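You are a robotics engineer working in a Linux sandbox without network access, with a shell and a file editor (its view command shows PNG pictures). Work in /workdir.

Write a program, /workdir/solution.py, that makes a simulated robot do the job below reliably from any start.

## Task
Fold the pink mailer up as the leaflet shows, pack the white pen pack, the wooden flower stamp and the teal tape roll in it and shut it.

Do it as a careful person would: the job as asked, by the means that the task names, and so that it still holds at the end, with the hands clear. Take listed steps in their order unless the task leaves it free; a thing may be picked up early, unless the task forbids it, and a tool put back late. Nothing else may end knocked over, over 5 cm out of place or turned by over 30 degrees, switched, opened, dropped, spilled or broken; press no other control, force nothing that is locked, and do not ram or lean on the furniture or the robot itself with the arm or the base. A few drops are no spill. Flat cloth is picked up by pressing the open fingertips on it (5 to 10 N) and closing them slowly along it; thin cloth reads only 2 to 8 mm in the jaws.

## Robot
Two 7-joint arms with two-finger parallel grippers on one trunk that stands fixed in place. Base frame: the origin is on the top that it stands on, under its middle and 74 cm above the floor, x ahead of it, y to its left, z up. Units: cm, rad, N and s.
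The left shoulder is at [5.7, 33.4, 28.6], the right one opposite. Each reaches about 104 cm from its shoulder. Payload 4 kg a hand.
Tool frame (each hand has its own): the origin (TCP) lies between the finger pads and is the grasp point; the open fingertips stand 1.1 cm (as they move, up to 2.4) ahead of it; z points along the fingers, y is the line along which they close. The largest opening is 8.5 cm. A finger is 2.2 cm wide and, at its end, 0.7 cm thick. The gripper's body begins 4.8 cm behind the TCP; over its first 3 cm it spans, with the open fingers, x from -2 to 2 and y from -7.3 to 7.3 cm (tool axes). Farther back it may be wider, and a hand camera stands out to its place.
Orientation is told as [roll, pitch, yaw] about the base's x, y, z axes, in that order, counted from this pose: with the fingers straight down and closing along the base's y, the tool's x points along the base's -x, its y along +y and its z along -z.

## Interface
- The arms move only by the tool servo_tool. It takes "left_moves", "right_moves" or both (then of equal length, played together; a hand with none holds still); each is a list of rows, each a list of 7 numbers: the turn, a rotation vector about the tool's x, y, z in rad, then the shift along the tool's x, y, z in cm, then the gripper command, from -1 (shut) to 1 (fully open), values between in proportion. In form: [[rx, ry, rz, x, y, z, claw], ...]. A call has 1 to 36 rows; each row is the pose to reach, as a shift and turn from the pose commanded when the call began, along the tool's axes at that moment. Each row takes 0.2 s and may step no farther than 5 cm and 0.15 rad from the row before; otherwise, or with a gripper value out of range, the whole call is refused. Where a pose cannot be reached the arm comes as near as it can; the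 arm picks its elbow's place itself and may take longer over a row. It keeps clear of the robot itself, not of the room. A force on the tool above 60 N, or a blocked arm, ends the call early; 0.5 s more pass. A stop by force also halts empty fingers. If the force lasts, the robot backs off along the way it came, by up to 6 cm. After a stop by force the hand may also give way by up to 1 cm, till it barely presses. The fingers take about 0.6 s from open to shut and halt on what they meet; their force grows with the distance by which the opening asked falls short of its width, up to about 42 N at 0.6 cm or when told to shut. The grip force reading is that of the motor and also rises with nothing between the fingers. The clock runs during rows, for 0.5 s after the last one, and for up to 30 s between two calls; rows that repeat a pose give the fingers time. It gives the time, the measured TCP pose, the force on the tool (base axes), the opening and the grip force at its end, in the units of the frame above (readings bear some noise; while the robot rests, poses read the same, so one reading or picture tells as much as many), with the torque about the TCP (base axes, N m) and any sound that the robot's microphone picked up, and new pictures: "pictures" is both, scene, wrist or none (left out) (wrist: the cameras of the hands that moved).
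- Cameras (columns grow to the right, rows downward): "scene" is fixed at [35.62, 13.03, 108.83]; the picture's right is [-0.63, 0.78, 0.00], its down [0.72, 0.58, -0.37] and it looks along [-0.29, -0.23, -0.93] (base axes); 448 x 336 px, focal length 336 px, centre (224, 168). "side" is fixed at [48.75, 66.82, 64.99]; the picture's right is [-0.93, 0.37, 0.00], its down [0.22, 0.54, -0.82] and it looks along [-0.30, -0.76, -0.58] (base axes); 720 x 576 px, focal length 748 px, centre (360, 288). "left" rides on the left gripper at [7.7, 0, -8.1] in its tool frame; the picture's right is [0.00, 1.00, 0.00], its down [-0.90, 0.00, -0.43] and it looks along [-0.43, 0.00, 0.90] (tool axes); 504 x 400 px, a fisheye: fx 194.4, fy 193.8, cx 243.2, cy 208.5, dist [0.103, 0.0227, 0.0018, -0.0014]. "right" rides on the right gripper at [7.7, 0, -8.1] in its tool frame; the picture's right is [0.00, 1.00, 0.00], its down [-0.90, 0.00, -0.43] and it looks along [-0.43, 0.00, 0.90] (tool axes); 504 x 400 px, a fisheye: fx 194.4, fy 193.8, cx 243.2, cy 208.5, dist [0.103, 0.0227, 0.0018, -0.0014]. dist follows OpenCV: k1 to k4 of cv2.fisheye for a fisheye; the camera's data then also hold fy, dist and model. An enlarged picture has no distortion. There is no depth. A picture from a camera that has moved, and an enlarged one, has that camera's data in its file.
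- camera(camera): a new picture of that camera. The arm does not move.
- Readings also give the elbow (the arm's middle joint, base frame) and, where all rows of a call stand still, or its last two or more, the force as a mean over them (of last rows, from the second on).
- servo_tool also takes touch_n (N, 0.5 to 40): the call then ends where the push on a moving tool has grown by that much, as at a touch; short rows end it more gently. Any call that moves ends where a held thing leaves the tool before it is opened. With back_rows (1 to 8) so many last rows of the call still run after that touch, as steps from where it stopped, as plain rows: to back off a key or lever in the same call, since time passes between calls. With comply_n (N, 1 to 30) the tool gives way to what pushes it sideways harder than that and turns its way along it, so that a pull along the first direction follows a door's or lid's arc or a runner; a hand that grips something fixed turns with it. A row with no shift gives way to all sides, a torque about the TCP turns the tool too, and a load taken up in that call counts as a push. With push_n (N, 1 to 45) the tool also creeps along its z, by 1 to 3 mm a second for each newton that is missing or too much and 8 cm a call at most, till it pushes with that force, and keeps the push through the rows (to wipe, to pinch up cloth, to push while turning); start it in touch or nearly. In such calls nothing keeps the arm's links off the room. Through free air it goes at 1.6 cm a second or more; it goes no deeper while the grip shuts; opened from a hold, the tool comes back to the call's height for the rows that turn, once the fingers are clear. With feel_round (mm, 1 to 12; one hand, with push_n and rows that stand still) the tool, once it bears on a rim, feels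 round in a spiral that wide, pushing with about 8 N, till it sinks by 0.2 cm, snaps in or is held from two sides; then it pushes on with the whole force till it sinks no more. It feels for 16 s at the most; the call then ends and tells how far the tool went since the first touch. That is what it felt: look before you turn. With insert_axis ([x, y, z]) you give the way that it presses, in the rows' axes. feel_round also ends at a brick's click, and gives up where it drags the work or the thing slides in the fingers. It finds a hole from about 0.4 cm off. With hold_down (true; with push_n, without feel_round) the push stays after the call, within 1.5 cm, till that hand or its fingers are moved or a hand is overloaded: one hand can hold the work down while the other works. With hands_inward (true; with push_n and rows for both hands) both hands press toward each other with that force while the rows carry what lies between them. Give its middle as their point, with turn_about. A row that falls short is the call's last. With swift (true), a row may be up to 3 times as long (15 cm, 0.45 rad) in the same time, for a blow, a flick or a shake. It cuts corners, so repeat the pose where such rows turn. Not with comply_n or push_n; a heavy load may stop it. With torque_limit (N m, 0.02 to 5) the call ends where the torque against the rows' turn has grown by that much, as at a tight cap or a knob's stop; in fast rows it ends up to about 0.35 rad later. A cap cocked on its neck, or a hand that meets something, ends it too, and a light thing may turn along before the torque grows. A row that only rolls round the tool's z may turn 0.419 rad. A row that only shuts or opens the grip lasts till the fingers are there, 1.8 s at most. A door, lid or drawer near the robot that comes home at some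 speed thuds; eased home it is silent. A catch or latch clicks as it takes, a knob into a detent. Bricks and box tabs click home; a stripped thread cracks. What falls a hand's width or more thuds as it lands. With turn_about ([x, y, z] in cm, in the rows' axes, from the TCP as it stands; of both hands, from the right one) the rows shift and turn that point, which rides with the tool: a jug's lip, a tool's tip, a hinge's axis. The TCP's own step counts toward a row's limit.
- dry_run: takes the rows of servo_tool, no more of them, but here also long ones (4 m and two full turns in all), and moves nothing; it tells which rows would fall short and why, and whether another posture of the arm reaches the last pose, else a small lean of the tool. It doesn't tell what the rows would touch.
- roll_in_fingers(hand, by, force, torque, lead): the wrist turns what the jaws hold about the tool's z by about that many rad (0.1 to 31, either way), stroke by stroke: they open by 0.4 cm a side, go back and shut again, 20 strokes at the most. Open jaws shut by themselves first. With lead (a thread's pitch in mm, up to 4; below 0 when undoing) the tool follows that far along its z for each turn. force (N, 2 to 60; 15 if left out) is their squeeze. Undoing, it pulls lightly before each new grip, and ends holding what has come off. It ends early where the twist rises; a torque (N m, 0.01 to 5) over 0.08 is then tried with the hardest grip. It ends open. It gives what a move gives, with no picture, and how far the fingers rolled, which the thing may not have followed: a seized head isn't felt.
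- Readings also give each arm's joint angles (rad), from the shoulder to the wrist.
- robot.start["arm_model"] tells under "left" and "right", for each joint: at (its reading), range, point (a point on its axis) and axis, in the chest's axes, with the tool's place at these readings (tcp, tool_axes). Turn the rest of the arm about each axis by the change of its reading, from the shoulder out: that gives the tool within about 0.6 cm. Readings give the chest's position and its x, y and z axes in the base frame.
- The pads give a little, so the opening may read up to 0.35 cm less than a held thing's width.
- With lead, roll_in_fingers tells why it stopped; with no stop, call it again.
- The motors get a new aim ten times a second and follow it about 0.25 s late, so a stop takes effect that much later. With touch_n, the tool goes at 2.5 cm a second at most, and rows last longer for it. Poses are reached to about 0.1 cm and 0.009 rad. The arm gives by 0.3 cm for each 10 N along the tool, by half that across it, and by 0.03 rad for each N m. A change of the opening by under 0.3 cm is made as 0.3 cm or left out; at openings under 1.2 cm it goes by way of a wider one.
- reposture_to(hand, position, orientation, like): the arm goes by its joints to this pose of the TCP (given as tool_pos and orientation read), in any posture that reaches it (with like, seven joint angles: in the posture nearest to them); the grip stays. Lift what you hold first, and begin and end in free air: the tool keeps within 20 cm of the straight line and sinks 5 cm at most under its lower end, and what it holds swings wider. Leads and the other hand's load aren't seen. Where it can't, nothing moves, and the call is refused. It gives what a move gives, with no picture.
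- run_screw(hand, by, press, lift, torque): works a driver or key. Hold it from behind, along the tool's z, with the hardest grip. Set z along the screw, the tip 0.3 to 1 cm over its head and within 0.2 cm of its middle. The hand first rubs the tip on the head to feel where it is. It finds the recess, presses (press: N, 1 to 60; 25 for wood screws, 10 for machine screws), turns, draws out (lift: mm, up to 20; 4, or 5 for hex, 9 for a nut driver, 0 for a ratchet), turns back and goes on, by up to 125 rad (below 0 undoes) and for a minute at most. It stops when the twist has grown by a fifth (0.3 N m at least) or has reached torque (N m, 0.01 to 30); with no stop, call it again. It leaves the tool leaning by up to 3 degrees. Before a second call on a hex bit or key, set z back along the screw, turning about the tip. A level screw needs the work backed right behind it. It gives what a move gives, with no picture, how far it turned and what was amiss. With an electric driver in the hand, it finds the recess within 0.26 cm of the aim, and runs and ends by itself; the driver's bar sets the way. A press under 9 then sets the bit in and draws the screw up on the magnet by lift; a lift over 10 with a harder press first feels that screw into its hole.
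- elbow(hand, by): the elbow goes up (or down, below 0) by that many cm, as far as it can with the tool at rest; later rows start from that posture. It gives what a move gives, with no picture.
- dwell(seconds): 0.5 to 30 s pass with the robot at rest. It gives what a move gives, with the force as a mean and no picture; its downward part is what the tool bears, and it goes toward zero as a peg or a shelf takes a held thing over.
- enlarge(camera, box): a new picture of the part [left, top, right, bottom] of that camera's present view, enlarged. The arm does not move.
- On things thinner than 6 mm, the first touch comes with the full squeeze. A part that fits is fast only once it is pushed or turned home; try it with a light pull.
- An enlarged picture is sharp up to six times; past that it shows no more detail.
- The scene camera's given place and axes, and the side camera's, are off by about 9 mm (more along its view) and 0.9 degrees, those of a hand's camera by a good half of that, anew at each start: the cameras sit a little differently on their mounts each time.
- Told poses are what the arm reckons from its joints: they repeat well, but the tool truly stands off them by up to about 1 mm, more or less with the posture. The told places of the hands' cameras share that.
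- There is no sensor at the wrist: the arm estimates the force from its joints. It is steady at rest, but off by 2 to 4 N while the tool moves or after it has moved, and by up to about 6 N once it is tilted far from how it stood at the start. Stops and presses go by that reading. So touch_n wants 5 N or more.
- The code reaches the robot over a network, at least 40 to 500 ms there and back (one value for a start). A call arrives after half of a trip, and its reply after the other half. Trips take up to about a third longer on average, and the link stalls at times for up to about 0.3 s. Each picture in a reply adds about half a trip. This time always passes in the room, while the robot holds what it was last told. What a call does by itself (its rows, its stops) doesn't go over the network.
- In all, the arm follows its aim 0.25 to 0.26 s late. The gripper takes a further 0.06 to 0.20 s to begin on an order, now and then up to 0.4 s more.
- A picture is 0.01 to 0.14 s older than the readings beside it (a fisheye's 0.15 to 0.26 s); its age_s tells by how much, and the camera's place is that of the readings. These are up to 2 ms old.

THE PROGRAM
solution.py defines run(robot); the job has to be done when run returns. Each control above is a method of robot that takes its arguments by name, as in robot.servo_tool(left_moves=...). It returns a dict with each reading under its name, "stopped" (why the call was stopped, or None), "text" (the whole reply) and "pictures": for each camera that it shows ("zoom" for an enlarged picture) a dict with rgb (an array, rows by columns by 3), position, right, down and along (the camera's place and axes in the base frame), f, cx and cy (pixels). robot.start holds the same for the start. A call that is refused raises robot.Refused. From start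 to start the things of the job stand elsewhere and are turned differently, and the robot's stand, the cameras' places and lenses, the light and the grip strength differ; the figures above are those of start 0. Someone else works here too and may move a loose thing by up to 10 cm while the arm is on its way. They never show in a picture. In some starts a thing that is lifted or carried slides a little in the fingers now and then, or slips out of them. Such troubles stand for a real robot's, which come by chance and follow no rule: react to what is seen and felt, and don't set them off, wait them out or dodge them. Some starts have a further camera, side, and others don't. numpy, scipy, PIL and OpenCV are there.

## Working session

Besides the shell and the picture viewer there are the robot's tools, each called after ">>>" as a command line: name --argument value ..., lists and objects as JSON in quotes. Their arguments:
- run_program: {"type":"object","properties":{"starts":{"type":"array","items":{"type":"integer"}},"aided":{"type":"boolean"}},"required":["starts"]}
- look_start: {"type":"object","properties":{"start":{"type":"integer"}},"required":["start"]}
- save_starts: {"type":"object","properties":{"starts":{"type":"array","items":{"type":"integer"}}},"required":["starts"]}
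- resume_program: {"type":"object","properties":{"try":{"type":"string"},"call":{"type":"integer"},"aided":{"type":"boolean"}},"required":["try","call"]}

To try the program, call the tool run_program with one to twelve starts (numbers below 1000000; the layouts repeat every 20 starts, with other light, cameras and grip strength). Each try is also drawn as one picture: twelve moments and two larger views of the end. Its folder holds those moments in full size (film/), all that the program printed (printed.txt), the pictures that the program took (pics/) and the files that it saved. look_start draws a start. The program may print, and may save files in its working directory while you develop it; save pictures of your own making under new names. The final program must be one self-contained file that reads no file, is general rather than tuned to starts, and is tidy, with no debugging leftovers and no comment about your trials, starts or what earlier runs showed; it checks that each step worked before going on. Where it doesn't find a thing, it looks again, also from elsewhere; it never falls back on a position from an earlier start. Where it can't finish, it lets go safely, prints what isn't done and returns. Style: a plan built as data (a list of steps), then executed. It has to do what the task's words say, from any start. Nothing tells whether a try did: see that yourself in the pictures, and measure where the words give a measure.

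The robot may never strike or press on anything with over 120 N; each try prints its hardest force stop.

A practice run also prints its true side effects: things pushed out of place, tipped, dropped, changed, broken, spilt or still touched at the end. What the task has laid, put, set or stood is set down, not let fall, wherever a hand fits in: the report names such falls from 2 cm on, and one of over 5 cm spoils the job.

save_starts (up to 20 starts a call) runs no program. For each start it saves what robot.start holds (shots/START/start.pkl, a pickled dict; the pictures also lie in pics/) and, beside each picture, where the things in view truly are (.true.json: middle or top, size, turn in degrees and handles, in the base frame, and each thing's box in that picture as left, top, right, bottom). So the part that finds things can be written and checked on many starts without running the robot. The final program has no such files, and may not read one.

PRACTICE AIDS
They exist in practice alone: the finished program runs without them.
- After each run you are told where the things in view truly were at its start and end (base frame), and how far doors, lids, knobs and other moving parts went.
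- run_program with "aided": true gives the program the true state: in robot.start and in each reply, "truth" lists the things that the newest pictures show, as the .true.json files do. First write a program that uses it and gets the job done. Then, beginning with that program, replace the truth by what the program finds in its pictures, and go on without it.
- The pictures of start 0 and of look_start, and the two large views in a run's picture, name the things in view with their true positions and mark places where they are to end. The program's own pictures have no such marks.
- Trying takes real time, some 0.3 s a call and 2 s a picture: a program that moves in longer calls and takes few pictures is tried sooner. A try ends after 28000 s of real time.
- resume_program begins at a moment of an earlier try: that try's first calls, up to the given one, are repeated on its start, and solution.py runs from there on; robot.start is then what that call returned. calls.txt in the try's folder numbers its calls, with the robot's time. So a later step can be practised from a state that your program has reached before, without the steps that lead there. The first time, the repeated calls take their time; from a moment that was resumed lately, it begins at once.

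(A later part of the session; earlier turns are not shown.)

View /workdir/v/m.png

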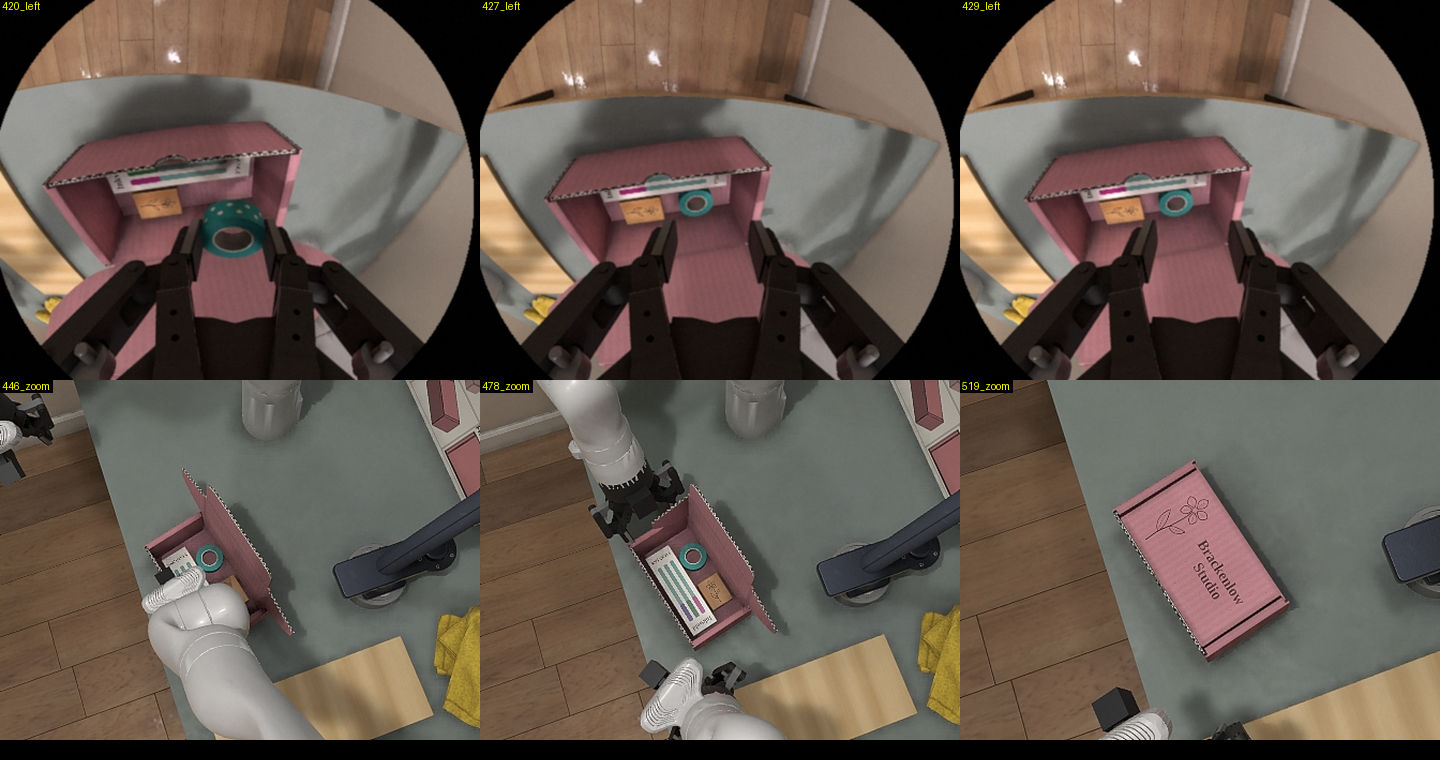

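>>> run_program --starts '[21400,32421,43442,54463,65484,76505,87526,98547,109568,210589]'

```text
start 21400: the program ran to its end; ended at 825 s after 582 calls; force stops 0; side effects: none; picture: runs/076_start21400/film.png
truly, at the start (base frame, cm): pink mailer middle [10.1, -16.1, 0.2], turned 94.0 degrees; white pen pack middle [5.1, 19.5, 1.8], turned 92.0 degrees; pink mailer inside top [9.7, -16.2, 0.3], turned 94.0 degrees; wooden flower stamp middle [18.0, 17.9, 1.8], turned -178.0 degrees; teal tape roll middle [25.5, 21.7, 1.7], turned 92.0 degrees; pink mailer front wall middle [18.8, -15.5, 0.2], turned to -0.0 degrees (shut 90.0, open 0.0); pink mailer right front ear middle [17.9, -4.3, 0.2], turned to -0.0 degrees (shut 90.0, open 0.0); pink mailer left front ear middle [19.5, -26.8, 0.2], turned to -0.0 degrees (shut 90.0, open 0.0); pink mailer right outer wall middle [9.1, -3.2, 0.2], turned to -0.0 degrees (shut 90.0, open 0.0); pink mailer left outer wall middle [11.0, -29.1, 0.2], turned to -0.0 degrees (shut 90.0, open 0.0); pink mailer right wall top middle [8.8, 0.8, 0.2], turned to 0.0 degrees (shut 90.0, open 0.0)
truly, at the end (base frame, cm): pink mailer middle [27.2, -6.6, 0.2], turned 98.0 degrees; white pen pack middle [29.1, -6.1, 1.2], turned 8.0 degrees; wooden flower stamp middle [23.7, -2.7, 1.2], turned -173.0 degrees; teal tape roll middle [25.0, -9.6, 1.1], turned 84.0 degrees; pink mailer right lid wing middle [26.5, 1.7, 8.0], turned to 88.6 degrees (shut 90.0, open 0.0); pink mailer right wall top middle [25.9, 2.3, 7.5], turned to 88.3 degrees (shut 90.0, open 0.0); pink mailer tuck flap middle [33.4, -5.7, 11.9], turned to 55.2 degrees (shut 90.0, open 0.0); pink mailer right front ear middle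 [28.7, 2.7, 3.6], turned to 89.5 degrees (shut 90.0, open 0.0); pink mailer right outer wall middle [25.9, 2.7, 3.8], turned to 89.6 degrees (shut 90.0, open 0.0); pink mailer right inner wall middle [26.0, 2.0, 3.9], turned to 91.1 degrees (shut 90.0, open 0.0); pink mailer lid middle [26.3, -6.7, 10.3], turned to 54.6 degrees (shut 90.0, open 0.0); pink mailer front wall middle [32.2, -5.9, 3.8], turned to 90.7 degrees (shut 90.0, open 0.0); pink mailer left wall top middle [28.4, -15.5, 7.4], turned to 92.7 degrees (shut 90.0, open 0.0); pink mailer left lid wing middle [28.8, -14.7, 8.0], turned to 88.6 degrees (shut 90.0, open 0.0); pink mailer left front ear middle [31.2, -15.1, 3.6], turned to 89.5 degrees (shut 90.0, open 0.0); pink mailer left outer wall middle [28.5, -15.9, 3.8], turned to 89.6 degrees (shut 90.0, open 0.0)
truly, parts that move: pink mailer front wall turns from 90 (shut) to 0 (open) degrees: -0 at the start, -7.1 to 91.1 on the way, 90.7 at the end; pink mailer right front ear turns from 90 (shut) to 0 (open) degrees: -0 at the start, -0 to 157.4 on the way, 89.5 at the end; pink mailer left front ear turns from 90 (shut) to 0 (open) degrees: -0 at the start, -0.1 to 158.3 on the way, 89.5 at the end; pink mailer right outer wall turns from 90 (shut) to 0 (open) degrees: -0 at the start, -0.1 to 90.4 on the way, 89.6 at the end; pink mailer left outer wall turns from 90 (shut) to 0 (open) degrees: -0 at the start, -0 to 90.4 on the way, 89.6 at the end; pink mailer right wall top turns from 90 (shut) to 0 (open) degrees: 0 at the start, 0 to 91.9 on the way, 88.3 at the end; pink mailer left wall top turns from 90 (shut) to 0 (open) degrees: 0 at the start, 0 to 99.1 on the way, 92.7 at the end; pink mailer left inner wall turns from 90 (shut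) to 0 (open) degrees: 0 at the start, 0 to 109.8 on the way, 86.8 at the end
Trying again: the lid is not shut
Trying again: the lid is not shut
Trying again: the lid is not shut
Could not shut the lid: the lid is not shut. Not done: shut the lid.

start 32421: the program ran to its end; ended at 617 s after 497 calls; force stops 0; side effects: none; picture: runs/076_start32421/film.png
truly, at the start (base frame, cm): pink mailer middle [24.4, -22.8, 0.2], turned 100.0 degrees; white pen pack middle [8.0, 16.2, 1.8], turned 82.0 degrees; pink mailer inside top [24.0, -22.9, 0.3], turned 100.0 degrees; wooden flower stamp middle [20.4, 12.4, 1.8], turned 172.0 degrees; teal tape roll middle [28.5, 14.7, 1.7], turned 82.0 degrees; pink mailer right front ear middle [31.0, -10.2, 0.2], turned to -0.0 degrees (shut 90.0, open 0.0); pink mailer left front ear middle [34.9, -32.4, 0.2], turned to -0.0 degrees (shut 90.0, open 0.0); pink mailer front wall middle [33.1, -21.3, 0.2], turned to -0.0 degrees (shut 90.0, open 0.0); pink mailer left outer wall middle [26.7, -35.6, 0.2], turned to -0.0 degrees (shut 90.0, open 0.0); pink mailer left wall top middle [27.4, -39.5, 0.2], turned to 0.0 degrees (shut 90.0, open 0.0); pink mailer right inner wall middle [20.8, -2.2, 0.2], turned to 0.0 degrees (shut 90.0, open 0.0); pink mailer right wall top middle [21.5, -6.1, 0.2], turned to 0.0 degrees (shut 90.0, open 0.0); pink mailer left inner wall middle [28.0, -43.4, 0.2], turned to 0.0 degrees (shut 90.0, open 0.0); pink mailer right outer wall middle [22.2, -10.0, 0.2], turned to -0.0 degrees (shut 90.0, open 0.0); pink mailer left back ear middle [17.9, -35.4, 0.2], turned to 0.0 degrees (shut 90.0, open 0.0); pink mailer back wall middle [15.7, -24.3, 0.2], turned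 to -0.0 degrees (shut 90.0, open 0.0)
truly, at the end (base frame, cm): pink mailer middle [25.9, -7.7, 0.2], turned 104.0 degrees; white pen pack middle [27.7, -7.3, 1.2], turned 14.0 degrees; pink mailer inside top [25.5, -7.8, 0.3], turned 104.0 degrees; wooden flower stamp middle [22.8, -5.2, 1.2], turned -168.0 degrees; teal tape roll middle [24.4, -11.9, 1.1], turned 81.0 degrees; pink mailer right wall top middle [23.8, 1.0, 7.5], turned to 86.1 degrees (shut 90.0, open 0.0); pink mailer right front ear middle [26.6, 1.7, 3.7], turned to 89.5 degrees (shut 90.0, open 0.0); pink mailer right lid wing middle [23.8, 0.2, 4.7], turned to 89.2 degrees (shut 90.0, open 0.0); pink mailer right outer wall middle [23.7, 1.4, 3.8], turned to 89.6 degrees (shut 90.0, open 0.0); pink mailer right inner wall middle [23.9, 0.7, 3.9], turned to 93.3 degrees (shut 90.0, open 0.0); pink mailer right back ear middle [21.1, 0.4, 3.6], turned to 89.5 degrees (shut 90.0, open 0.0); pink mailer lid middle [25.9, -7.7, 7.3], turned to 90.3 degrees (shut 90.0, open 0.0); pink mailer left wall top middle [28.0, -16.5, 7.4], turned to 93.0 degrees (shut 90.0, open 0.0); pink mailer tuck flap middle [30.7, -6.6, 3.9], turned to 89.4 degrees (shut 90.0, open 0.0); pink mailer front wall middle [31.0, -6.5, 3.8], turned to 89.3 degrees (shut 90.0, open 0.0); pink mailer left front ear middle [30.8, -15.8, 3.7], turned to 89.7 degrees (shut 90.0, open 0.0)
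truly, parts that move: pink mailer right front ear turns from 90 (shut) to 0 (open) degrees: -0 at the start, -0 to 161 on the way, 89.5 at the end; pink mailer left front ear turns from 90 (shut) to 0 (open) degrees: -0 at the start, -0.1 to 157.4 on the way, 89.7 at the end; pink mailer front wall turns from 90 (shut) to 0 (open) degrees: -0 at the start, -6.5 to 90.4 on the way, 89.3 at the end; pink mailer left outer wall turns from 90 (shut) to 0 (open) degrees: -0 at the start, -0 to 90.3 on the way, 89.7 at the end; pink mailer left wall top turns from 90 (shut) to 0 (open) degrees: 0 at the start, 0 to 98.9 on the way, 93 at the end; pink mailer right inner wall turns from 90 (shut) to 0 (open) degrees: 0 at the start, 0 to 109.6 on the way, 93.3 at the end; pink mailer right wall top turns from 90 (shut) to 0 (open) degrees: 0 at the start, 0 to 97.2 on the way, 86.1 at the end; pink mailer left inner wall turns from 90 (shut) to 0 (open) degrees: 0 at the start, 0 to 109.9 on the way, 86.5 at the end
Trying again: the ear stands out
The mailer is folded, packed and shut.

start 43442: the program ran to its end; ended at 787 s after 468 calls; force stops 0; side effects: none; picture: runs/076_start43442/film.png
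truly, at the start (base frame, cm): pink mailer middle [22.9, -7.5, 0.2], turned 24.0 degrees; white pen pack middle [39.6, 27.8, 1.8], turned 35.0 degrees; pink mailer inside top [22.7, -7.1, 0.3], turned 24.0 degrees; wooden flower stamp middle [45.2, 16.2, 1.8], turned 125.0 degrees; teal tape roll middle [52.4, 11.8, 1.7], turned 35.0 degrees; pink mailer right front ear middle [36.7, -10.8, 0.2], turned to -0.0 degrees (shut 90.0, open 0.0); pink mailer right inner wall middle [41.9, 1.0, 0.2], turned to 0.0 degrees (shut 90.0, open 0.0); pink mailer right wall top middle [38.4, -0.6, 0.2], turned to 0.0 degrees (shut 90.0, open 0.0); pink mailer right outer wall middle [34.7, -2.2, 0.2], turned to -0.0 degrees (shut 90.0, open 0.0); order board middle [44.1, 21.3, 0.5], turned 35.0 degrees; pink mailer front wall middle [26.5, -15.5, 0.2], turned to -0.0 degrees (shut 90.0, open 0.0); pink mailer right back ear middle [29.6, 5.0, 0.2], turned to 0.0 degrees (shut 90.0, open 0.0); pink mailer back wall middle [19.3, 0.5, 0.2], turned to -0.0 degrees (shut 90.0, open 0.0); yellow t-shirt middle [26.4, 45.8, 2.2], its own corners (two of the hem, then the upper outer ends) [[31.6, 43.9, 0.3], [25.7, 45.6, 0.2], [28.4, 52.4, 0.1], [21.4, 34.5, 0.1]], the middle of its top edge [20.7, 46.5, 0.2], 22% lying open; pink mailer right lid wing middle [25.7, 12.8, 0.2], turned to 0.0 degrees (shut 90.0, open 0.0); pink mailer left front ear middle [16.1, -20.0, 0.2], turned to -0.0 degrees (shut 90.0, open 0.0)
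truly, at the end (base frame, cm): pink mailer middle [26.2, -7.9, 0.2], turned 104.0 degrees; white pen pack middle [28.0, -7.2, 1.2], turned 14.0 degrees; pink mailer inside top [25.8, -8.0, 0.3], turned 104.0 degrees; wooden flower stamp middle [22.9, -5.6, 1.2], turned -166.0 degrees; teal tape roll middle [24.6, -12.0, 1.1], turned 29.0 degrees; pink mailer right wall top middle [24.0, 0.9, 7.5], turned to 86.6 degrees (shut 90.0, open 0.0); pink mailer right front ear middle [26.8, 1.6, 3.7], turned to 89.5 degrees (shut 90.0, open 0.0); pink mailer right lid wing middle [24.0, 0.0, 4.6], turned to 89.9 degrees (shut 90.0, open 0.0); pink mailer right outer wall middle [23.9, 1.2, 3.8], turned to 89.6 degrees (shut 90.0, open 0.0); pink mailer right inner wall middle [24.1, 0.5, 3.9], turned to 92.8 degrees (shut 90.0, open 0.0); pink mailer right back ear middle [21.3, 0.2, 3.6], turned to 89.5 degrees (shut 90.0, open 0.0); pink mailer left wall top middle [28.4, -16.6, 7.4], turned to 91.2 degrees (shut 90.0, open 0.0); pink mailer lid middle [26.2, -7.9, 7.3], turned to 90.6 degrees (shut 90.0, open 0.0); pink mailer tuck flap middle [30.9, -6.7, 3.9], turned to 89.0 degrees (shut 90.0, open 0.0); pink mailer front wall middle [31.2, -6.6, 3.8], turned to 89.3 degrees (shut 90.0, open 0.0); pink mailer left front ear middle [31.2, -15.9, 3.7], turned to 89.7 degrees (shut 90.0, open 0.0)
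truly, parts that move: pink mailer right front ear turns from 90 (shut) to 0 (open) degrees: -0 at the start, -0 to 156.9 on the way, 89.5 at the end; pink mailer right inner wall turns from 90 (shut) to 0 (open) degrees: 0 at the start, 0 to 110.8 on the way, 92.8 at the end; pink mailer right wall top turns from 90 (shut) to 0 (open) degrees: 0 at the start, 0 to 93.3 on the way, 86.6 at the end; pink mailer right outer wall turns from 90 (shut) to 0 (open) degrees: -0 at the start, -0 to 90.4 on the way, 89.6 at the end; pink mailer front wall turns from 90 (shut) to 0 (open) degrees: -0 at the start, -6.3 to 90.4 on the way, 89.3 at the end; pink mailer right back ear turns from 90 (shut) to 0 (open) degrees: 0 at the start, -31.4 to 157.7 on the way, 89.5 at the end; pink mailer back wall turns from 90 (shut) to 0 (open) degrees: -0 at the start, -0 to 148.1 on the way, 91 at the end; pink mailer right lid wing turns from 90 (shut) to 0 (open) degrees: 0 at the start, 0 to 154.4 on the way, 89.9 at the end
The mailer is folded, packed and shut.

start 54463: the program ran to its end; ended at 581 s after 475 calls; force stops 0; side effects: none; picture: runs/076_start54463/film.png
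truly, at the start (base frame, cm): pink mailer middle [14.6, -15.4, 0.2], turned 54.0 degrees; white pen pack middle [1.2, 18.6, 1.8], turned 92.0 degrees; pink mailer inside top [14.2, -15.1, 0.3], turned 54.0 degrees; wooden flower stamp middle [14.1, 17.2, 1.8], turned -178.0 degrees; teal tape roll middle [21.6, 21.0, 1.7], turned 92.0 degrees; pink mailer right front ear middle [28.2, -11.3, 0.2], turned to -0.0 degrees (shut 90.0, open 0.0); pink mailer front wall middle [21.7, -20.5, 0.2], turned to -0.0 degrees (shut 90.0, open 0.0); pink mailer right inner wall middle [26.8, 1.6, 0.2], turned to 0.0 degrees (shut 90.0, open 0.0); pink mailer right wall top middle [24.5, -1.6, 0.2], turned to 0.0 degrees (shut 90.0, open 0.0); pink mailer right outer wall middle [22.2, -4.8, 0.2], turned to -0.0 degrees (shut 90.0, open 0.0); order board middle [9.2, 19.0, 0.5], turned 92.0 degrees
truly, at the end (base frame, cm): pink mailer middle [26.1, -7.8, 0.2], turned 103.0 degrees; white pen pack middle [27.9, -7.5, 1.2], turned 12.0 degrees; pink mailer inside top [25.7, -7.9, 0.3], turned 103.0 degrees; wooden flower stamp middle [22.8, -5.3, 1.2], turned -166.0 degrees; teal tape roll middle [24.2, -11.9, 1.1], turned 125.0 degrees; pink mailer right wall top middle [24.1, 1.0, 7.5], turned to 84.7 degrees (shut 90.0, open 0.0); pink mailer right front ear middle [27.0, 1.6, 3.7], turned to 89.5 degrees (shut 90.0, open 0.0); pink mailer right lid wing middle [24.1, 0.2, 4.6], turned to 89.9 degrees (shut 90.0, open 0.0); pink mailer right outer wall middle [24.1, 1.3, 3.8], turned to 89.6 degrees (shut 90.0, open 0.0); pink mailer right inner wall middle [24.2, 0.6, 4.0], turned to 94.7 degrees (shut 90.0, open 0.0); pink mailer right back ear middle [21.4, 0.4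, 3.6], turned to 89.5 degrees (shut 90.0, open 0.0); pink mailer lid middle [26.1, -7.8, 7.3], turned to 90.8 degrees (shut 90.0, open 0.0); pink mailer left wall top middle [28.1, -16.6, 7.4], turned to 91.7 degrees (shut 90.0, open 0.0); pink mailer front wall middle [31.2, -6.7, 3.8], turned to 89.3 degrees (shut 90.0, open 0.0); pink mailer tuck flap middle [30.9, -6.7, 3.8], turned to 88.8 degrees (shut 90.0, open 0.0); pink mailer left front ear middle [30.9, -15.9, 3.7], turned to 89.6 degrees (shut 90.0, open 0.0)
truly, parts that move: pink mailer right front ear turns from 90 (shut) to 0 (open) degrees: -0 at the start, -0 to 151.6 on the way, 89.5 at the end; pink mailer front wall turns from 90 (shut) to 0 (open) degrees: -0 at the start, -7.4 to 90.6 on the way, 89.3 at the end; pink mailer right inner wall turns from 90 (shut) to 0 (open) degrees: 0 at the start, 0 to 110.2 on the way, 94.7 at the end; pink mailer right wall top turns from 90 (shut) to 0 (open) degrees: 0 at the start, 0 to 91.3 on the way, 84.7 at the end; pink mailer right outer wall turns from 90 (shut) to 0 (open) degrees: -0 at the start, -0 to 90.3 on the way, 89.6 at the end; pink mailer left front ear turns from 90 (shut) to 0 (open) degrees: -0 at the start, -0 to 155.9 on the way, 89.6 at the end; pink mailer left outer wall turns from 90 (shut) to 0 (open) degrees: -0 at the start, -0 to 90.3 on the way, 89.6 at the end; pink mailer left wall top turns from 90 (shut) to 0 (open) degrees: 0 at the start, 0 to 99.1 on the way, 91.7 at the end
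The mailer is folded, packed and shut.

start 65484: the program ran to its end; ended at 743 s after 474 calls; force stops 0; side effects: none; picture: runs/076_start65484/film.png
truly, at the start (base frame, cm): pink mailer middle [21.9, -23.5, 0.2], turned 102.0 degrees; white pen pack middle [7.0, 16.0, 1.8], turned 93.0 degrees; pink mailer inside top [21.5, -23.6, 0.3], turned 102.0 degrees; wooden flower stamp middle [19.8, 14.6, 1.8], turned -177.0 degrees; teal tape roll middle [27.4, 18.5, 1.7], turned 93.0 degrees; pink mailer left front ear middle [32.6, -32.8, 0.2], turned to -0.0 degrees (shut 90.0, open 0.0); pink mailer front wall middle [30.5, -21.7, 0.2], turned to -0.0 degrees (shut 90.0, open 0.0); pink mailer left outer wall middle [24.5, -36.3, 0.2], turned to -0.0 degrees (shut 90.0, open 0.0); pink mailer left wall top middle [25.3, -40.2, 0.2], turned to 0.0 degrees (shut 90.0, open 0.0); pink mailer left inner wall middle [26.1, -44.0, 0.2], turned to 0.0 degrees (shut 90.0, open 0.0); pink mailer right front ear middle [28.0, -10.7, 0.2], turned to -0.0 degrees (shut 90.0, open 0.0); pink mailer left back ear middle [15.7, -36.3, 0.2], turned to 0.0 degrees (shut 90.0, open 0.0); pink mailer back wall middle [13.2, -25.3, 0.2], turned to -0.0 degrees (shut 90.0, open 0.0); pink mailer right outer wall middle [19.2, -10.8, 0.2], turned to -0.0 degrees (shut 90.0, open 0.0); pink mailer right wall top middle [18.4, -6.9, 0.2], turned to 0.0 degrees (shut 90.0, open 0.0); pink mailer right back ear middle [11.1, -14.3, 0.2], turned to 0.0 degrees (shut 90.0, open 0.0)
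truly, at the end (base frame, cm): pink mailer middle [26.1, -7.9, 0.2], turned 104.0 degrees; white pen pack middle [28.0, -7.7, 1.2], turned -166.0 degrees; pink mailer inside top [25.7, -8.0, 0.3], turned 104.0 degrees; wooden flower stamp middle [22.6, -5.5, 1.2], turned -166.0 degrees; teal tape roll middle [24.3, -12.2, 1.1], turned 89.0 degrees; pink mailer right wall top middle [24.0, 0.9, 7.5], turned to 88.2 degrees (shut 90.0, open 0.0); pink mailer right front ear middle [26.8, 1.6, 3.7], turned to 89.5 degrees (shut 90.0, open 0.0); pink mailer right lid wing middle [24.0, 0.1, 4.6], turned to 89.2 degrees (shut 90.0, open 0.0); pink mailer right outer wall middle [23.9, 1.2, 3.8], turned to 89.6 degrees (shut 90.0, open 0.0); pink mailer right inner wall middle [24.0, 0.5, 3.9], turned to 91.2 degrees (shut 90.0, open 0.0); pink mailer right back ear middle [21.2, 0.2, 3.6], turned to 89.5 degrees (shut 90.0, open 0.0); pink mailer left wall top middle [28.3, -16.7, 7.4], turned to 91.9 degrees (shut 90.0, open 0.0); pink mailer lid middle [26.1, -7.9, 7.3], turned to 90.4 degrees (shut 90.0, open 0.0); pink mailer tuck flap middle [30.9, -6.7, 3.9], turned to 89.2 degrees (shut 90.0, open 0.0); pink mailer front wall middle [31.1, -6.7, 3.8], turned to 89.3 degrees (shut 90.0, open 0.0); pink mailer left front ear middle [31.1, -16.0, 3.7], turned to 89.5 degrees (shut 90.0, open 0.0)
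truly, parts that move: pink mailer left front ear turns from 90 (shut) to 0 (open) degrees: -0 at the start, -0.1 to 156.2 on the way, 89.5 at the end; pink mailer front wall turns from 90 (shut) to 0 (open) degrees: -0 at the start, -6.1 to 90.6 on the way, 89.3 at the end; pink mailer left outer wall turns from 90 (shut) to 0 (open) degrees: -0 at the start, -0 to 90.3 on the way, 89.6 at the end; pink mailer left wall top turns from 90 (shut) to 0 (open) degrees: 0 at the start, 0 to 98.8 on the way, 91.9 at the end; pink mailer left inner wall turns from 90 (shut) to 0 (open) degrees: 0 at the start, 0 to 109.5 on the way, 87.5 at the end; pink mailer right front ear turns from 90 (shut) to 0 (open) degrees: -0 at the start, -0 to 160.7 on the way, 89.5 at the end; pink mailer left back ear turns from 90 (shut) to 0 (open) degrees: 0 at the start, -33.5 to 160.3 on the way, 89.5 at the end; pink mailer back wall turns from 90 (shut) to 0 (open) degrees: -0 at the start, -0 to 148.6 on the way, 91 at the end
The mailer is folded, packed and shut.

start 76505: the program ran to its end; ended at 586 s after 467 calls; force stops 0; side effects: none; picture: runs/076_start76505/film.png
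truly, at the start (base frame, cm): pink mailer middle [20.2, -19.2, 0.2], turned 70.0 degrees; white pen pack middle [8.3, 13.9, 1.8], turned 98.0 degrees; pink mailer inside top [19.9, -19.1, 0.3], turned 70.0 degrees; wooden flower stamp middle [21.3, 13.6, 1.8], turned -172.0 degrees; teal tape roll middle [28.4, 18.1, 1.7], turned 98.0 degrees; pink mailer right front ear middle [32.2, -11.6, 0.2], turned to -0.0 degrees (shut 90.0, open 0.0); pink mailer front wall middle [28.5, -22.2, 0.2], turned to -0.0 degrees (shut 90.0, open 0.0); pink mailer left front ear middle [24.5, -32.8, 0.2], turned to -0.0 degrees (shut 90.0, open 0.0); pink mailer right inner wall middle [27.4, 0.4, 0.2], turned to 0.0 degrees (shut 90.0, open 0.0); pink mailer right outer wall middle [24.7, -7.0, 0.2], turned to -0.0 degrees (shut 90.0, open 0.0); pink mailer right wall top middle [26.1, -3.3, 0.2], turned to 0.0 degrees (shut 90.0, open 0.0); order board middle [16.2, 15.0, 0.5], turned 98.0 degrees
truly, at the end (base frame, cm): pink mailer middle [26.2, -8.1, 0.2], turned 104.0 degrees; white pen pack middle [27.8, -7.7, 1.2], turned -166.0 degrees; pink mailer inside top [25.8, -8.2, 0.3], turned 104.0 degrees; wooden flower stamp middle [22.9, -5.3, 1.2], turned -167.0 degrees; teal tape roll middle [24.3, -12.1, 1.1], turned 96.0 degrees; pink mailer right wall top middle [24.0, 0.6, 7.5], turned to 87.4 degrees (shut 90.0, open 0.0); pink mailer right front ear middle [26.9, 1.3, 3.7], turned to 89.5 degrees (shut 90.0, open 0.0); pink mailer right lid wing middle [24.0, -0.2, 4.6], turned to 89.2 degrees (shut 90.0, open 0.0); pink mailer right outer wall middle [24.0, 1.0, 3.8], turned to 89.6 degrees (shut 90.0, open 0.0); pink mailer right inner wall middle [24.1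, 0.3, 3.9], turned to 92.0 degrees (shut 90.0, open 0.0); pink mailer right back ear middle [21.3, 0.0, 3.6], turned to 89.5 degrees (shut 90.0, open 0.0); pink mailer left wall top middle [28.3, -16.9, 7.4], turned to 93.5 degrees (shut 90.0, open 0.0); pink mailer lid middle [26.1, -8.1, 7.3], turned to 90.5 degrees (shut 90.0, open 0.0); pink mailer left front ear middle [31.1, -16.2, 3.7], turned to 89.5 degrees (shut 90.0, open 0.0); pink mailer tuck flap middle [30.9, -7.0, 3.9], turned to 89.2 degrees (shut 90.0, open 0.0); pink mailer front wall middle [31.2, -6.9, 3.8], turned to 89.3 degrees (shut 90.0, open 0.0)
truly, parts that move: pink mailer right front ear turns from 90 (shut) to 0 (open) degrees: -0 at the start, -0 to 156.4 on the way, 89.5 at the end; pink mailer front wall turns from 90 (shut) to 0 (open) degrees: -0 at the start, -6.8 to 90.4 on the way, 89.3 at the end; pink mailer left front ear turns from 90 (shut) to 0 (open) degrees: -0 at the start, -0.2 to 157.2 on the way, 89.5 at the end; pink mailer right inner wall turns from 90 (shut) to 0 (open) degrees: 0 at the start, 0 to 109.7 on the way, 92 at the end; pink mailer right outer wall turns from 90 (shut) to 0 (open) degrees: -0 at the start, -0 to 90.3 on the way, 89.6 at the end; pink mailer right wall top turns from 90 (shut) to 0 (open) degrees: 0 at the start, 0 to 93.7 on the way, 87.4 at the end; pink mailer left outer wall turns from 90 (shut) to 0 (open) degrees: -0 at the start, -0 to 90.4 on the way, 89.6 at the end; pink mailer left wall top turns from 90 (shut) to 0 (open) degrees: 0 at the start, 0 to 99.2 on the way, 93.5 at the end
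The mailer is folded, packed and shut.

start 87526: the program ran to its end; ended at 682 s after 476 calls; force stops 0; side effects: none; picture: runs/076_start87526/film.png
truly, at the start (base frame, cm): pink mailer middle [24.2, -20.0, 0.2], turned 83.0 degrees; white pen pack middle [8.7, 17.9, 1.8], turned 87.0 degrees; pink mailer inside top [23.8, -20.0, 0.3], turned 83.0 degrees; wooden flower stamp middle [21.3, 15.1, 1.8], turned 177.0 degrees; teal tape roll middle [29.2, 18.1, 1.7], turned 87.0 degrees; pink mailer front wall middle [32.9, -21.1, 0.2], turned to -0.0 degrees (shut 90.0, open 0.0); pink mailer left front ear middle [31.4, -32.3, 0.2], turned to -0.0 degrees (shut 90.0, open 0.0); pink mailer right inner wall middle [26.7, 0.7, 0.2], turned to 0.0 degrees (shut 90.0, open 0.0); pink mailer right wall top middle [26.3, -3.2, 0.2], turned to 0.0 degrees (shut 90.0, open 0.0); pink mailer right front ear middle [34.1, -9.9, 0.2], turned to -0.0 degrees (shut 90.0, open 0.0); pink mailer left outer wall middle [22.6, -32.9, 0.2], turned to -0.0 degrees (shut 90.0, open 0.0); pink mailer right outer wall middle [25.8, -7.1, 0.2], turned to -0.0 degrees (shut 90.0, open 0.0); pink mailer left wall top middle [22.1, -36.9, 0.2], turned to 0.0 degrees (shut 90.0, open 0.0); order board middle [16.7, 17.4, 0.5], turned 87.0 degrees; pink mailer left inner wall middle [21.6, -40.7, 0.2], turned to 0.0 degrees (shut 90.0, open 0.0)
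truly, at the end (base frame, cm): pink mailer middle [26.1, -7.8, 0.2], turned 103.0 degrees; white pen pack middle [27.9, -7.3, 1.2], turned 13.0 degrees; pink mailer inside top [25.7, -7.9, 0.3], turned 103.0 degrees; wooden flower stamp middle [22.7, -5.2, 1.2], turned -167.0 degrees; teal tape roll middle [24.0, -12.0, 1.1], turned 80.0 degrees; pink mailer right wall top middle [24.0, 1.0, 7.5], turned to 89.4 degrees (shut 90.0, open 0.0); pink mailer right front ear middle [26.8, 1.6, 3.7], turned to 89.5 degrees (shut 90.0, open 0.0); pink mailer right lid wing middle [24.0, 0.1, 4.6], turned to 90.1 degrees (shut 90.0, open 0.0); pink mailer right outer wall middle [23.9, 1.3, 3.8], turned to 89.6 degrees (shut 90.0, open 0.0); pink mailer right inner wall middle [24.1, 0.6, 3.9], turned to 90.1 degrees (shut 90.0, open 0.0); pink mailer right back ear middle [21.3, 0.3, 3.6], turned to 89.5 degrees (shut 90.0, open 0.0); pink mailer lid middle [26.0, -7.8, 7.3], turned to 90.6 degrees (shut 90.0, open 0.0); pink mailer left wall top middle [28.1, -16.6, 7.5], turned to 90.1 degrees (shut 90.0, open 0.0); pink mailer tuck flap middle [30.8, -6.7, 3.9], turned to 89.1 degrees (shut 90.0, open 0.0); pink mailer front wall middle [31.1, -6.6, 3.8], turned to 89.3 degrees (shut 90.0, open 0.0); pink mailer left front ear middle [30.9, -15.9, 3.7], turned to 89.7 degrees (shut 90.0, open 0.0)
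truly, parts that move: pink mailer front wall turns from 90 (shut) to 0 (open) degrees: -0 at the start, -7 to 90.7 on the way, 89.3 at the end; pink mailer left front ear turns from 90 (shut) to 0 (open) degrees: -0 at the start, -0.1 to 156 on the way, 89.7 at the end; pink mailer right inner wall turns from 90 (shut) to 0 (open) degrees: 0 at the start, 0 to 110 on the way, 90.1 at the end; pink mailer right wall top turns from 90 (shut) to 0 (open) degrees: 0 at the start, 0 to 94 on the way, 89.4 at the end; pink mailer right front ear turns from 90 (shut) to 0 (open) degrees: -0 at the start, -0 to 157.7 on the way, 89.5 at the end; pink mailer left outer wall turns from 90 (shut) to 0 (open) degrees: -0 at the start, -0 to 90.3 on the way, 89.6 at the end; pink mailer right outer wall turns from 90 (shut) to 0 (open) degrees: -0 at the start, -0 to 90.4 on the way, 89.6 at the end; pink mailer left wall top turns from 90 (shut) to 0 (open) degrees: 0 at the start, 0 to 98.1 on the way, 90.1 at the end
The mailer is folded, packed and shut.

start 98547: the program ran to its end; ended at 589 s after 472 calls; force stops 0; side effects: none; picture: runs/076_start98547/film.png
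truly, at the start (base frame, cm): pink mailer middle [22.4, -19.7, 0.2], turned 72.0 degrees; white pen pack middle [9.0, 14.7, 1.8], turned 95.0 degrees; pink mailer inside top [22.0, -19.5, 0.3], turned 72.0 degrees; wooden flower stamp middle [21.9, 14.0, 1.8], turned -175.0 degrees; teal tape roll middle [29.3, 18.2, 1.7], turned 95.0 degrees; pink mailer front wall middle [30.7, -22.3, 0.2], turned to -0.0 degrees (shut 90.0, open 0.0); pink mailer right inner wall middle [28.6, 0.2, 0.2], turned to 0.0 degrees (shut 90.0, open 0.0); pink mailer right front ear middle [34.0, -11.5, 0.2], turned to -0.0 degrees (shut 90.0, open 0.0); pink mailer left front ear middle [27.2, -33.0, 0.2], turned to -0.0 degrees (shut 90.0, open 0.0); pink mailer right wall top middle [27.5, -3.5, 0.2], turned to 0.0 degrees (shut 90.0, open 0.0); order board middle [17.0, 15.5, 0.5], turned 95.0 degrees; pink mailer right outer wall middle [26.3, -7.3, 0.2], turned to -0.0 degrees (shut 90.0, open 0.0); pink mailer left outer wall middle [18.4, -32.1, 0.2], turned to -0.0 degrees (shut 90.0, open 0.0)
truly, at the end (base frame, cm): pink mailer middle [25.8, -7.9, 0.2], turned 104.0 degrees; white pen pack middle [27.5, -7.6, 1.2], turned -166.0 degrees; pink mailer inside top [25.4, -8.0, 0.3], turned 104.0 degrees; wooden flower stamp middle [22.7, -5.3, 1.2], turned -166.0 degrees; teal tape roll middle [23.9, -12.0, 1.1], turned 93.0 degrees; pink mailer right wall top middle [23.6, 0.8, 7.5], turned to 87.1 degrees (shut 90.0, open 0.0); pink mailer right front ear middle [26.5, 1.5, 3.7], turned to 89.5 degrees (shut 90.0, open 0.0); pink mailer right lid wing middle [23.6, 0.0, 4.7], turned to 89.2 degrees (shut 90.0, open 0.0); pink mailer right outer wall middle [23.6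, 1.2, 3.8], turned to 89.6 degrees (shut 90.0, open 0.0); pink mailer right inner wall middle [23.7, 0.5, 3.9], turned to 92.3 degrees (shut 90.0, open 0.0); pink mailer right back ear middle [20.9, 0.2, 3.6], turned to 89.5 degrees (shut 90.0, open 0.0); pink mailer left wall top middle [28.0, -16.7, 7.4], turned to 91.9 degrees (shut 90.0, open 0.0); pink mailer lid middle [25.8, -7.9, 7.3], turned to 90.2 degrees (shut 90.0, open 0.0); pink mailer tuck flap middle [30.6, -6.7, 3.9], turned to 89.5 degrees (shut 90.0, open 0.0); pink mailer front wall middle [30.8, -6.7, 3.8], turned to 89.3 degrees (shut 90.0, open 0.0); pink mailer left front ear middle [30.8, -16.0, 3.7], turned to 89.5 degrees (shut 90.0, open 0.0)
truly, parts that move: pink mailer front wall turns from 90 (shut) to 0 (open) degrees: -0 at the start, -6.2 to 90.5 on the way, 89.3 at the end; pink mailer right inner wall turns from 90 (shut) to 0 (open) degrees: 0 at the start, 0 to 109.7 on the way, 92.3 at the end; pink mailer right front ear turns from 90 (shut) to 0 (open) degrees: -0 at the start, -0 to 157.8 on the way, 89.5 at the end; pink mailer left front ear turns from 90 (shut) to 0 (open) degrees: -0 at the start, -0.1 to 157.5 on the way, 89.5 at the end; pink mailer right wall top turns from 90 (shut) to 0 (open) degrees: 0 at the start, 0 to 92 on the way, 87.1 at the end; pink mailer right outer wall turns from 90 (shut) to 0 (open) degrees: -0 at the start, -0 to 90.4 on the way, 89.6 at the end; pink mailer left outer wall turns from 90 (shut) to 0 (open) degrees: -0 at the start, -0 to 90.4 on the way, 89.6 at the end; pink mailer left wall top turns from 90 (shut) to 0 (open) degrees: 0 at the start, 0 to 98.7 on the way, 91.9 at the end
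The mailer is folded, packed and shut.

start 109568: the program ran to its end; ended at 686 s after 548 calls; force stops 0; side effects: none; picture: runs/076_start109568/film.png
truly, at the start (base frame, cm): pink mailer middle [13.0, -16.6, 0.2], turned 125.0 degrees; white pen pack middle [2.1, 18.0, 1.8], turned 95.0 degrees; pink mailer inside top [12.7, -16.8, 0.3], turned 125.0 degrees; wooden flower stamp middle [15.1, 17.2, 1.8], turned -175.0 degrees; teal tape roll middle [22.4, 21.4, 1.7], turned 95.0 degrees; pink mailer left front ear middle [26.6, -20.9, 0.2], turned to -0.0 degrees (shut 90.0, open 0.0); pink mailer left inner wall middle [25.0, -33.7, 0.2], turned to 0.0 degrees (shut 90.0, open 0.0); pink mailer left wall top middle [22.8, -30.5, 0.2], turned to 0.0 degrees (shut 90.0, open 0.0); pink mailer front wall middle [20.2, -11.6, 0.2], turned to -0.0 degrees (shut 90.0, open 0.0); pink mailer left outer wall middle [20.5, -27.3, 0.2], turned to -0.0 degrees (shut 90.0, open 0.0)
truly, at the end (base frame, cm): pink mailer middle [26.2, -8.0, 0.2], turned 104.0 degrees; white pen pack middle [28.1, -7.5, 1.2], turned -166.0 degrees; pink mailer inside top [25.8, -8.1, 0.3], turned 104.0 degrees; wooden flower stamp middle [23.0, -5.5, 1.2], turned -166.0 degrees; teal tape roll middle [24.5, -12.1, 1.1], turned 110.0 degrees; pink mailer right wall top middle [24.1, 0.7, 7.5], turned to 86.8 degrees (shut 90.0, open 0.0); pink mailer right front ear middle [26.9, 1.4, 3.7], turned to 89.5 degrees (shut 90.0, open 0.0); pink mailer right lid wing middle [24.1, -0.1, 4.6], turned to 89.3 degrees (shut 90.0, open 0.0); pink mailer right outer wall middle [24.0, 1.1, 3.8], turned to 89.6 degrees (shut 90.0, open 0.0); pink mailer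 right inner wall middle [24.2, 0.4, 3.9], turned to 92.7 degrees (shut 90.0, open 0.0); pink mailer right back ear middle [21.4, 0.1, 3.6], turned to 89.5 degrees (shut 90.0, open 0.0); pink mailer left wall top middle [28.3, -16.8, 7.4], turned to 91.4 degrees (shut 90.0, open 0.0); pink mailer lid middle [26.2, -8.0, 7.3], turned to 90.4 degrees (shut 90.0, open 0.0); pink mailer left front ear middle [31.1, -16.1, 3.7], turned to 89.7 degrees (shut 90.0, open 0.0); pink mailer tuck flap middle [31.0, -6.9, 3.9], turned to 89.3 degrees (shut 90.0, open 0.0); pink mailer front wall middle [31.3, -6.8, 3.8], turned to 89.3 degrees (shut 90.0, open 0.0)
truly, parts that move: pink mailer left front ear turns from 90 (shut) to 0 (open) degrees: -0 at the start, -0.2 to 155.8 on the way, 89.7 at the end; pink mailer left inner wall turns from 90 (shut) to 0 (open) degrees: 0 at the start, 0 to 109.7 on the way, 88 at the end; pink mailer left wall top turns from 90 (shut) to 0 (open) degrees: 0 at the start, 0 to 99.1 on the way, 91.4 at the end; pink mailer front wall turns from 90 (shut) to 0 (open) degrees: -0 at the start, -7.6 to 90.4 on the way, 89.3 at the end; pink mailer left outer wall turns from 90 (shut) to 0 (open) degrees: -0 at the start, -0 to 90.3 on the way, 89.6 at the end; pink mailer left back ear turns from 90 (shut) to 0 (open) degrees: 0 at the start, -27.9 to 163.3 on the way, 90 at the end; pink mailer back wall turns from 90 (shut) to 0 (open) degrees: -0 at the start, -0 to 147.3 on the way, 91 at the end; pink mailer right front ear turns from 90 (shut) to 0 (open) degrees: -0 at the start, -0 to 158 on the way, 89.5 at the end
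Trying again: the finger is not under the wall
Trying again: the white pen pack is not to be seen in the fingers
The mailer is folded, packed and shut.

start 210589: the program ran to its end; ended at 713 s after 475 calls; force stops 0; side effects: none; picture: runs/076_start210589/film.png
truly, at the start (base frame, cm): pink mailer middle [21.4, -21.3, 0.2], turned 118.0 degrees; white pen pack middle [7.5, 17.0, 1.8], turned 87.0 degrees; pink mailer inside top [21.1, -21.5, 0.3], turned 118.0 degrees; wooden flower stamp middle [20.2, 14.2, 1.8], turned 177.0 degrees; teal tape roll middle [28.1, 17.3, 1.7], turned 87.0 degrees; pink mailer left front ear middle [34.3, -27.2, 0.2], turned to -0.0 degrees (shut 90.0, open 0.0); pink mailer left wall top middle [29.3, -36.3, 0.2], turned to 0.0 degrees (shut 90.0, open 0.0); pink mailer left inner wall middle [31.2, -39.7, 0.2], turned to 0.0 degrees (shut 90.0, open 0.0); pink mailer left outer wall middle [27.5, -32.8, 0.2], turned to -0.0 degrees (shut 90.0, open 0.0); pink mailer front wall middle [29.2, -17.2, 0.2], turned to -0.0 degrees (shut 90.0, open 0.0); pink mailer left back ear middle [19.0, -35.3, 0.2], turned to 0.0 degrees (shut 90.0, open 0.0); pink mailer right front ear middle [23.8, -7.3, 0.2], turned to -0.0 degrees (shut 90.0, open 0.0); order board middle [15.5, 16.5, 0.5], turned 87.0 degrees; pink mailer back wall middle [13.6, -25.4, 0.2], turned to -0.0 degrees (shut 90.0, open 0.0); pink mailer right outer wall middle [15.4, -9.8, 0.2], turned to -0.0 degrees (shut 90.0, open 0.0); pink mailer right wall top middle [13.5, -6.2, 0.2], turned to 0.0 degrees (shut 90.0, open 0.0)
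truly, at the end (base frame, cm): pink mailer middle [26.1, -7.9, 0.2], turned 104.0 degrees; white pen pack middle [28.0, -7.4, 1.2], turned 14.0 degrees; pink mailer inside top [25.7, -8.0, 0.3], turned 104.0 degrees; wooden flower stamp middle [22.7, -5.4, 1.2], turned -167.0 degrees; teal tape roll middle [24.3, -12.1, 1.1], turned 82.0 degrees; pink mailer right wall top middle [24.0, 0.8, 7.5], turned to 85.4 degrees (shut 90.0, open 0.0); pink mailer right front ear middle [26.8, 1.5, 3.7], turned to 89.5 degrees (shut 90.0, open 0.0); pink mailer right lid wing middle [24.0, 0.0, 4.6], turned to 89.7 degrees (shut 90.0, open 0.0); pink mailer right outer wall middle [23.9, 1.1, 3.8], turned to 89.6 degrees (shut 90.0, open 0.0); pink mailer right inner wall middle [24.1, 0.5, 3.9], turned to 94.0 degrees (shut 90.0, open 0.0); pink mailer right back ear middle [21.3, 0.1, 3.6], turned to 89.5 degrees (shut 90.0, open 0.0); pink mailer left wall top middle [28.3, -16.7, 7.4], turned to 93.5 degrees (shut 90.0, open 0.0); pink mailer lid middle [26.1, -7.9, 7.3], turned to 90.7 degrees (shut 90.0, open 0.0); pink mailer front wall middle [31.2, -6.7, 3.8], turned to 89.3 degrees (shut 90.0, open 0.0); pink mailer tuck flap middle [30.9, -6.8, 3.9], turned to 89.0 degrees (shut 90.0, open 0.0); pink mailer left front ear middle [31.1, -16.0, 3.7], turned to 89.5 degrees (shut 90.0, open 0.0)
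truly, parts that move: pink mailer left front ear turns from 90 (shut) to 0 (open) degrees: -0 at the start, -0.1 to 157.9 on the way, 89.5 at the end; pink mailer left wall top turns from 90 (shut) to 0 (open) degrees: 0 at the start, 0 to 99.4 on the way, 93.5 at the end; pink mailer left inner wall turns from 90 (shut) to 0 (open) degrees: 0 at the start, 0 to 101 on the way, 86 at the end; pink mailer left outer wall turns from 90 (shut) to 0 (open) degrees: -0 at the start, -0 to 90.4 on the way, 89.6 at the end; pink mailer front wall turns from 90 (shut) to 0 (open) degrees: -0 at the start, -5.9 to 90.6 on the way, 89.3 at the end; pink mailer left back ear turns from 90 (shut) to 0 (open) degrees: 0 at the start, -30.8 to 160.9 on the way, 89.5 at the end; pink mailer right front ear turns from 90 (shut) to 0 (open) degrees: -0 at the start, -0 to 159.2 on the way, 89.5 at the end; pink mailer back wall turns from 90 (shut) to 0 (open) degrees: -0 at the start, -0 to 148 on the way, 91 at the end
The mailer is folded, packed and shut.
```

```bash
cd /workdir && ls runs/076_start21400/pics | grep png | tail -130 | tr '\n' ' '; echo; sed -n '425,480p' runs/076_start21400/calls.txt | cut -c1-200
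```

```text
361_zoom.png 362_right.png 367_right.png 369_zoom.png 370_zoom.png 371_left.png 372_right.png 376_zoom.png 377_zoom.png 378_left.png 379_right.png 380_right.png 386_zoom.png 387_zoom.png 388_left.png 389_right.png 390_right.png 393_zoom.png 394_zoom.png 395_left.png 396_right.png 401_zoom.png 402_zoom.png 403_left.png 405_zoom.png 406_zoom.png 407_left.png 413_left.png 415_zoom.png 416_zoom.png 417_left.png 418_right.png 422_zoom.png 423_zoom.png 424_left.png 425_right.png 426_left.png 431_zoom.png 432_zoom.png 433_left.png 434_right.png 435_left.png 440_zoom.png 441_zoom.png 442_left.png 443_right.png 448_zoom.png 449_zoom.png 450_left.png 451_right.png 452_zoom.png 453_zoom.png 454_left.png 455_right.png 460_zoom.png 461_zoom.png 462_left.png 463_right.png 472_zoom.png 473_zoom.png 474_left.png 475_right.png 478_zoom.png 479_zoom.png 480_left.png 481_right.png 482_zoom.png 483_zoom.png 484_left.png 485_right.png 491_zoom.png 492_zoom.png 493_left.png 494_right.png 503_zoom.png 504_zoom.png 505_left.png 506_right.png 519_zoom.png 520_zoom.png 521_left.png 522_right.png 527_zoom.png 528_zoom.png 529_left.png 530_right.png 533_zoom.png 534_zoom.png 535_left.png 536_right.png 540_zoom.png 541_zoom.png 542_left.png 543_right.png 554_zoom.png 555_zoom.png 556_left.png 557_right.png 563_zoom.png 564_zoom.png 565_left.png 566_right.png 569_zoom.png 570_zoom.png 571_left.png 572_right.png 575_zoom.png 576_zoom.png 577_left.png 578_right.png 590_zoom.png 591_zoom.png 592_left.png 593_right.png 598_zoom.png 599_zoom.png 600_left.png 601_right.png 604_zoom.png 605_zoom.png 606_left.png 607_right.png 610_zoom.png 611_zoom.png 612_left.png 613_right.png 625_zoom.png 626_zoom.png 627_left.png 628_right.png 
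425 590.4 s reposture_to
426 592.0 s servo_tool
427 593.4 s servo_tool
428 593.5 s enlarge
429 593.9 s enlarge
430 594.1 s camera
431 594.5 s camera
432 597.1 s servo_tool
433 598.6 s servo_tool
434 598.8 s enlarge
435 599.1 s enlarge
436 599.4 s camera
437 599.7 s camera
438 600.9 s enlarge
439 601.2 s enlarge
440 601.5 s camera
441 601.8 s camera
442 605.1 s servo_tool
443 609.0 s servo_tool
444 613.8 s dwell
445 616.5 s servo_tool
446 616.6 s enlarge
447 616.9 s enlarge
448 617.3 s camera
449 617.6 s camera
450 621.9 s servo_tool
451 623.1 s servo_tool
452 624.5 s servo_tool
453 627.6 s servo_tool
454 630.3 s dwell
455 631.6 s servo_tool
456 632.7 s servo_tool
457 634.9 s servo_tool
458 635.1 s enlarge
459 635.4 s enlarge
460 635.7 s camera
461 636.0 s camera
462 639.4 s servo_tool
463 645.3 s servo_tool
464 648.9 s servo_tool
465 650.5 s servo_tool
466 655.2 s dwell
467 656.7 s servo_tool
468 657.6 s servo_tool
469 658.9 s servo_tool
470 659.8 s servo_tool
471 661.3 s servo_tool
472 663.0 s servo_tool
473 663.2 s enlarge
474 663.5 s enlarge
475 663.8 s camera
476 664.1 s camera
477 666.2 s servo_tool
478 671.3 s reposture_to
479 672.4 s servo_tool
480 674.7 s reposture_to
```

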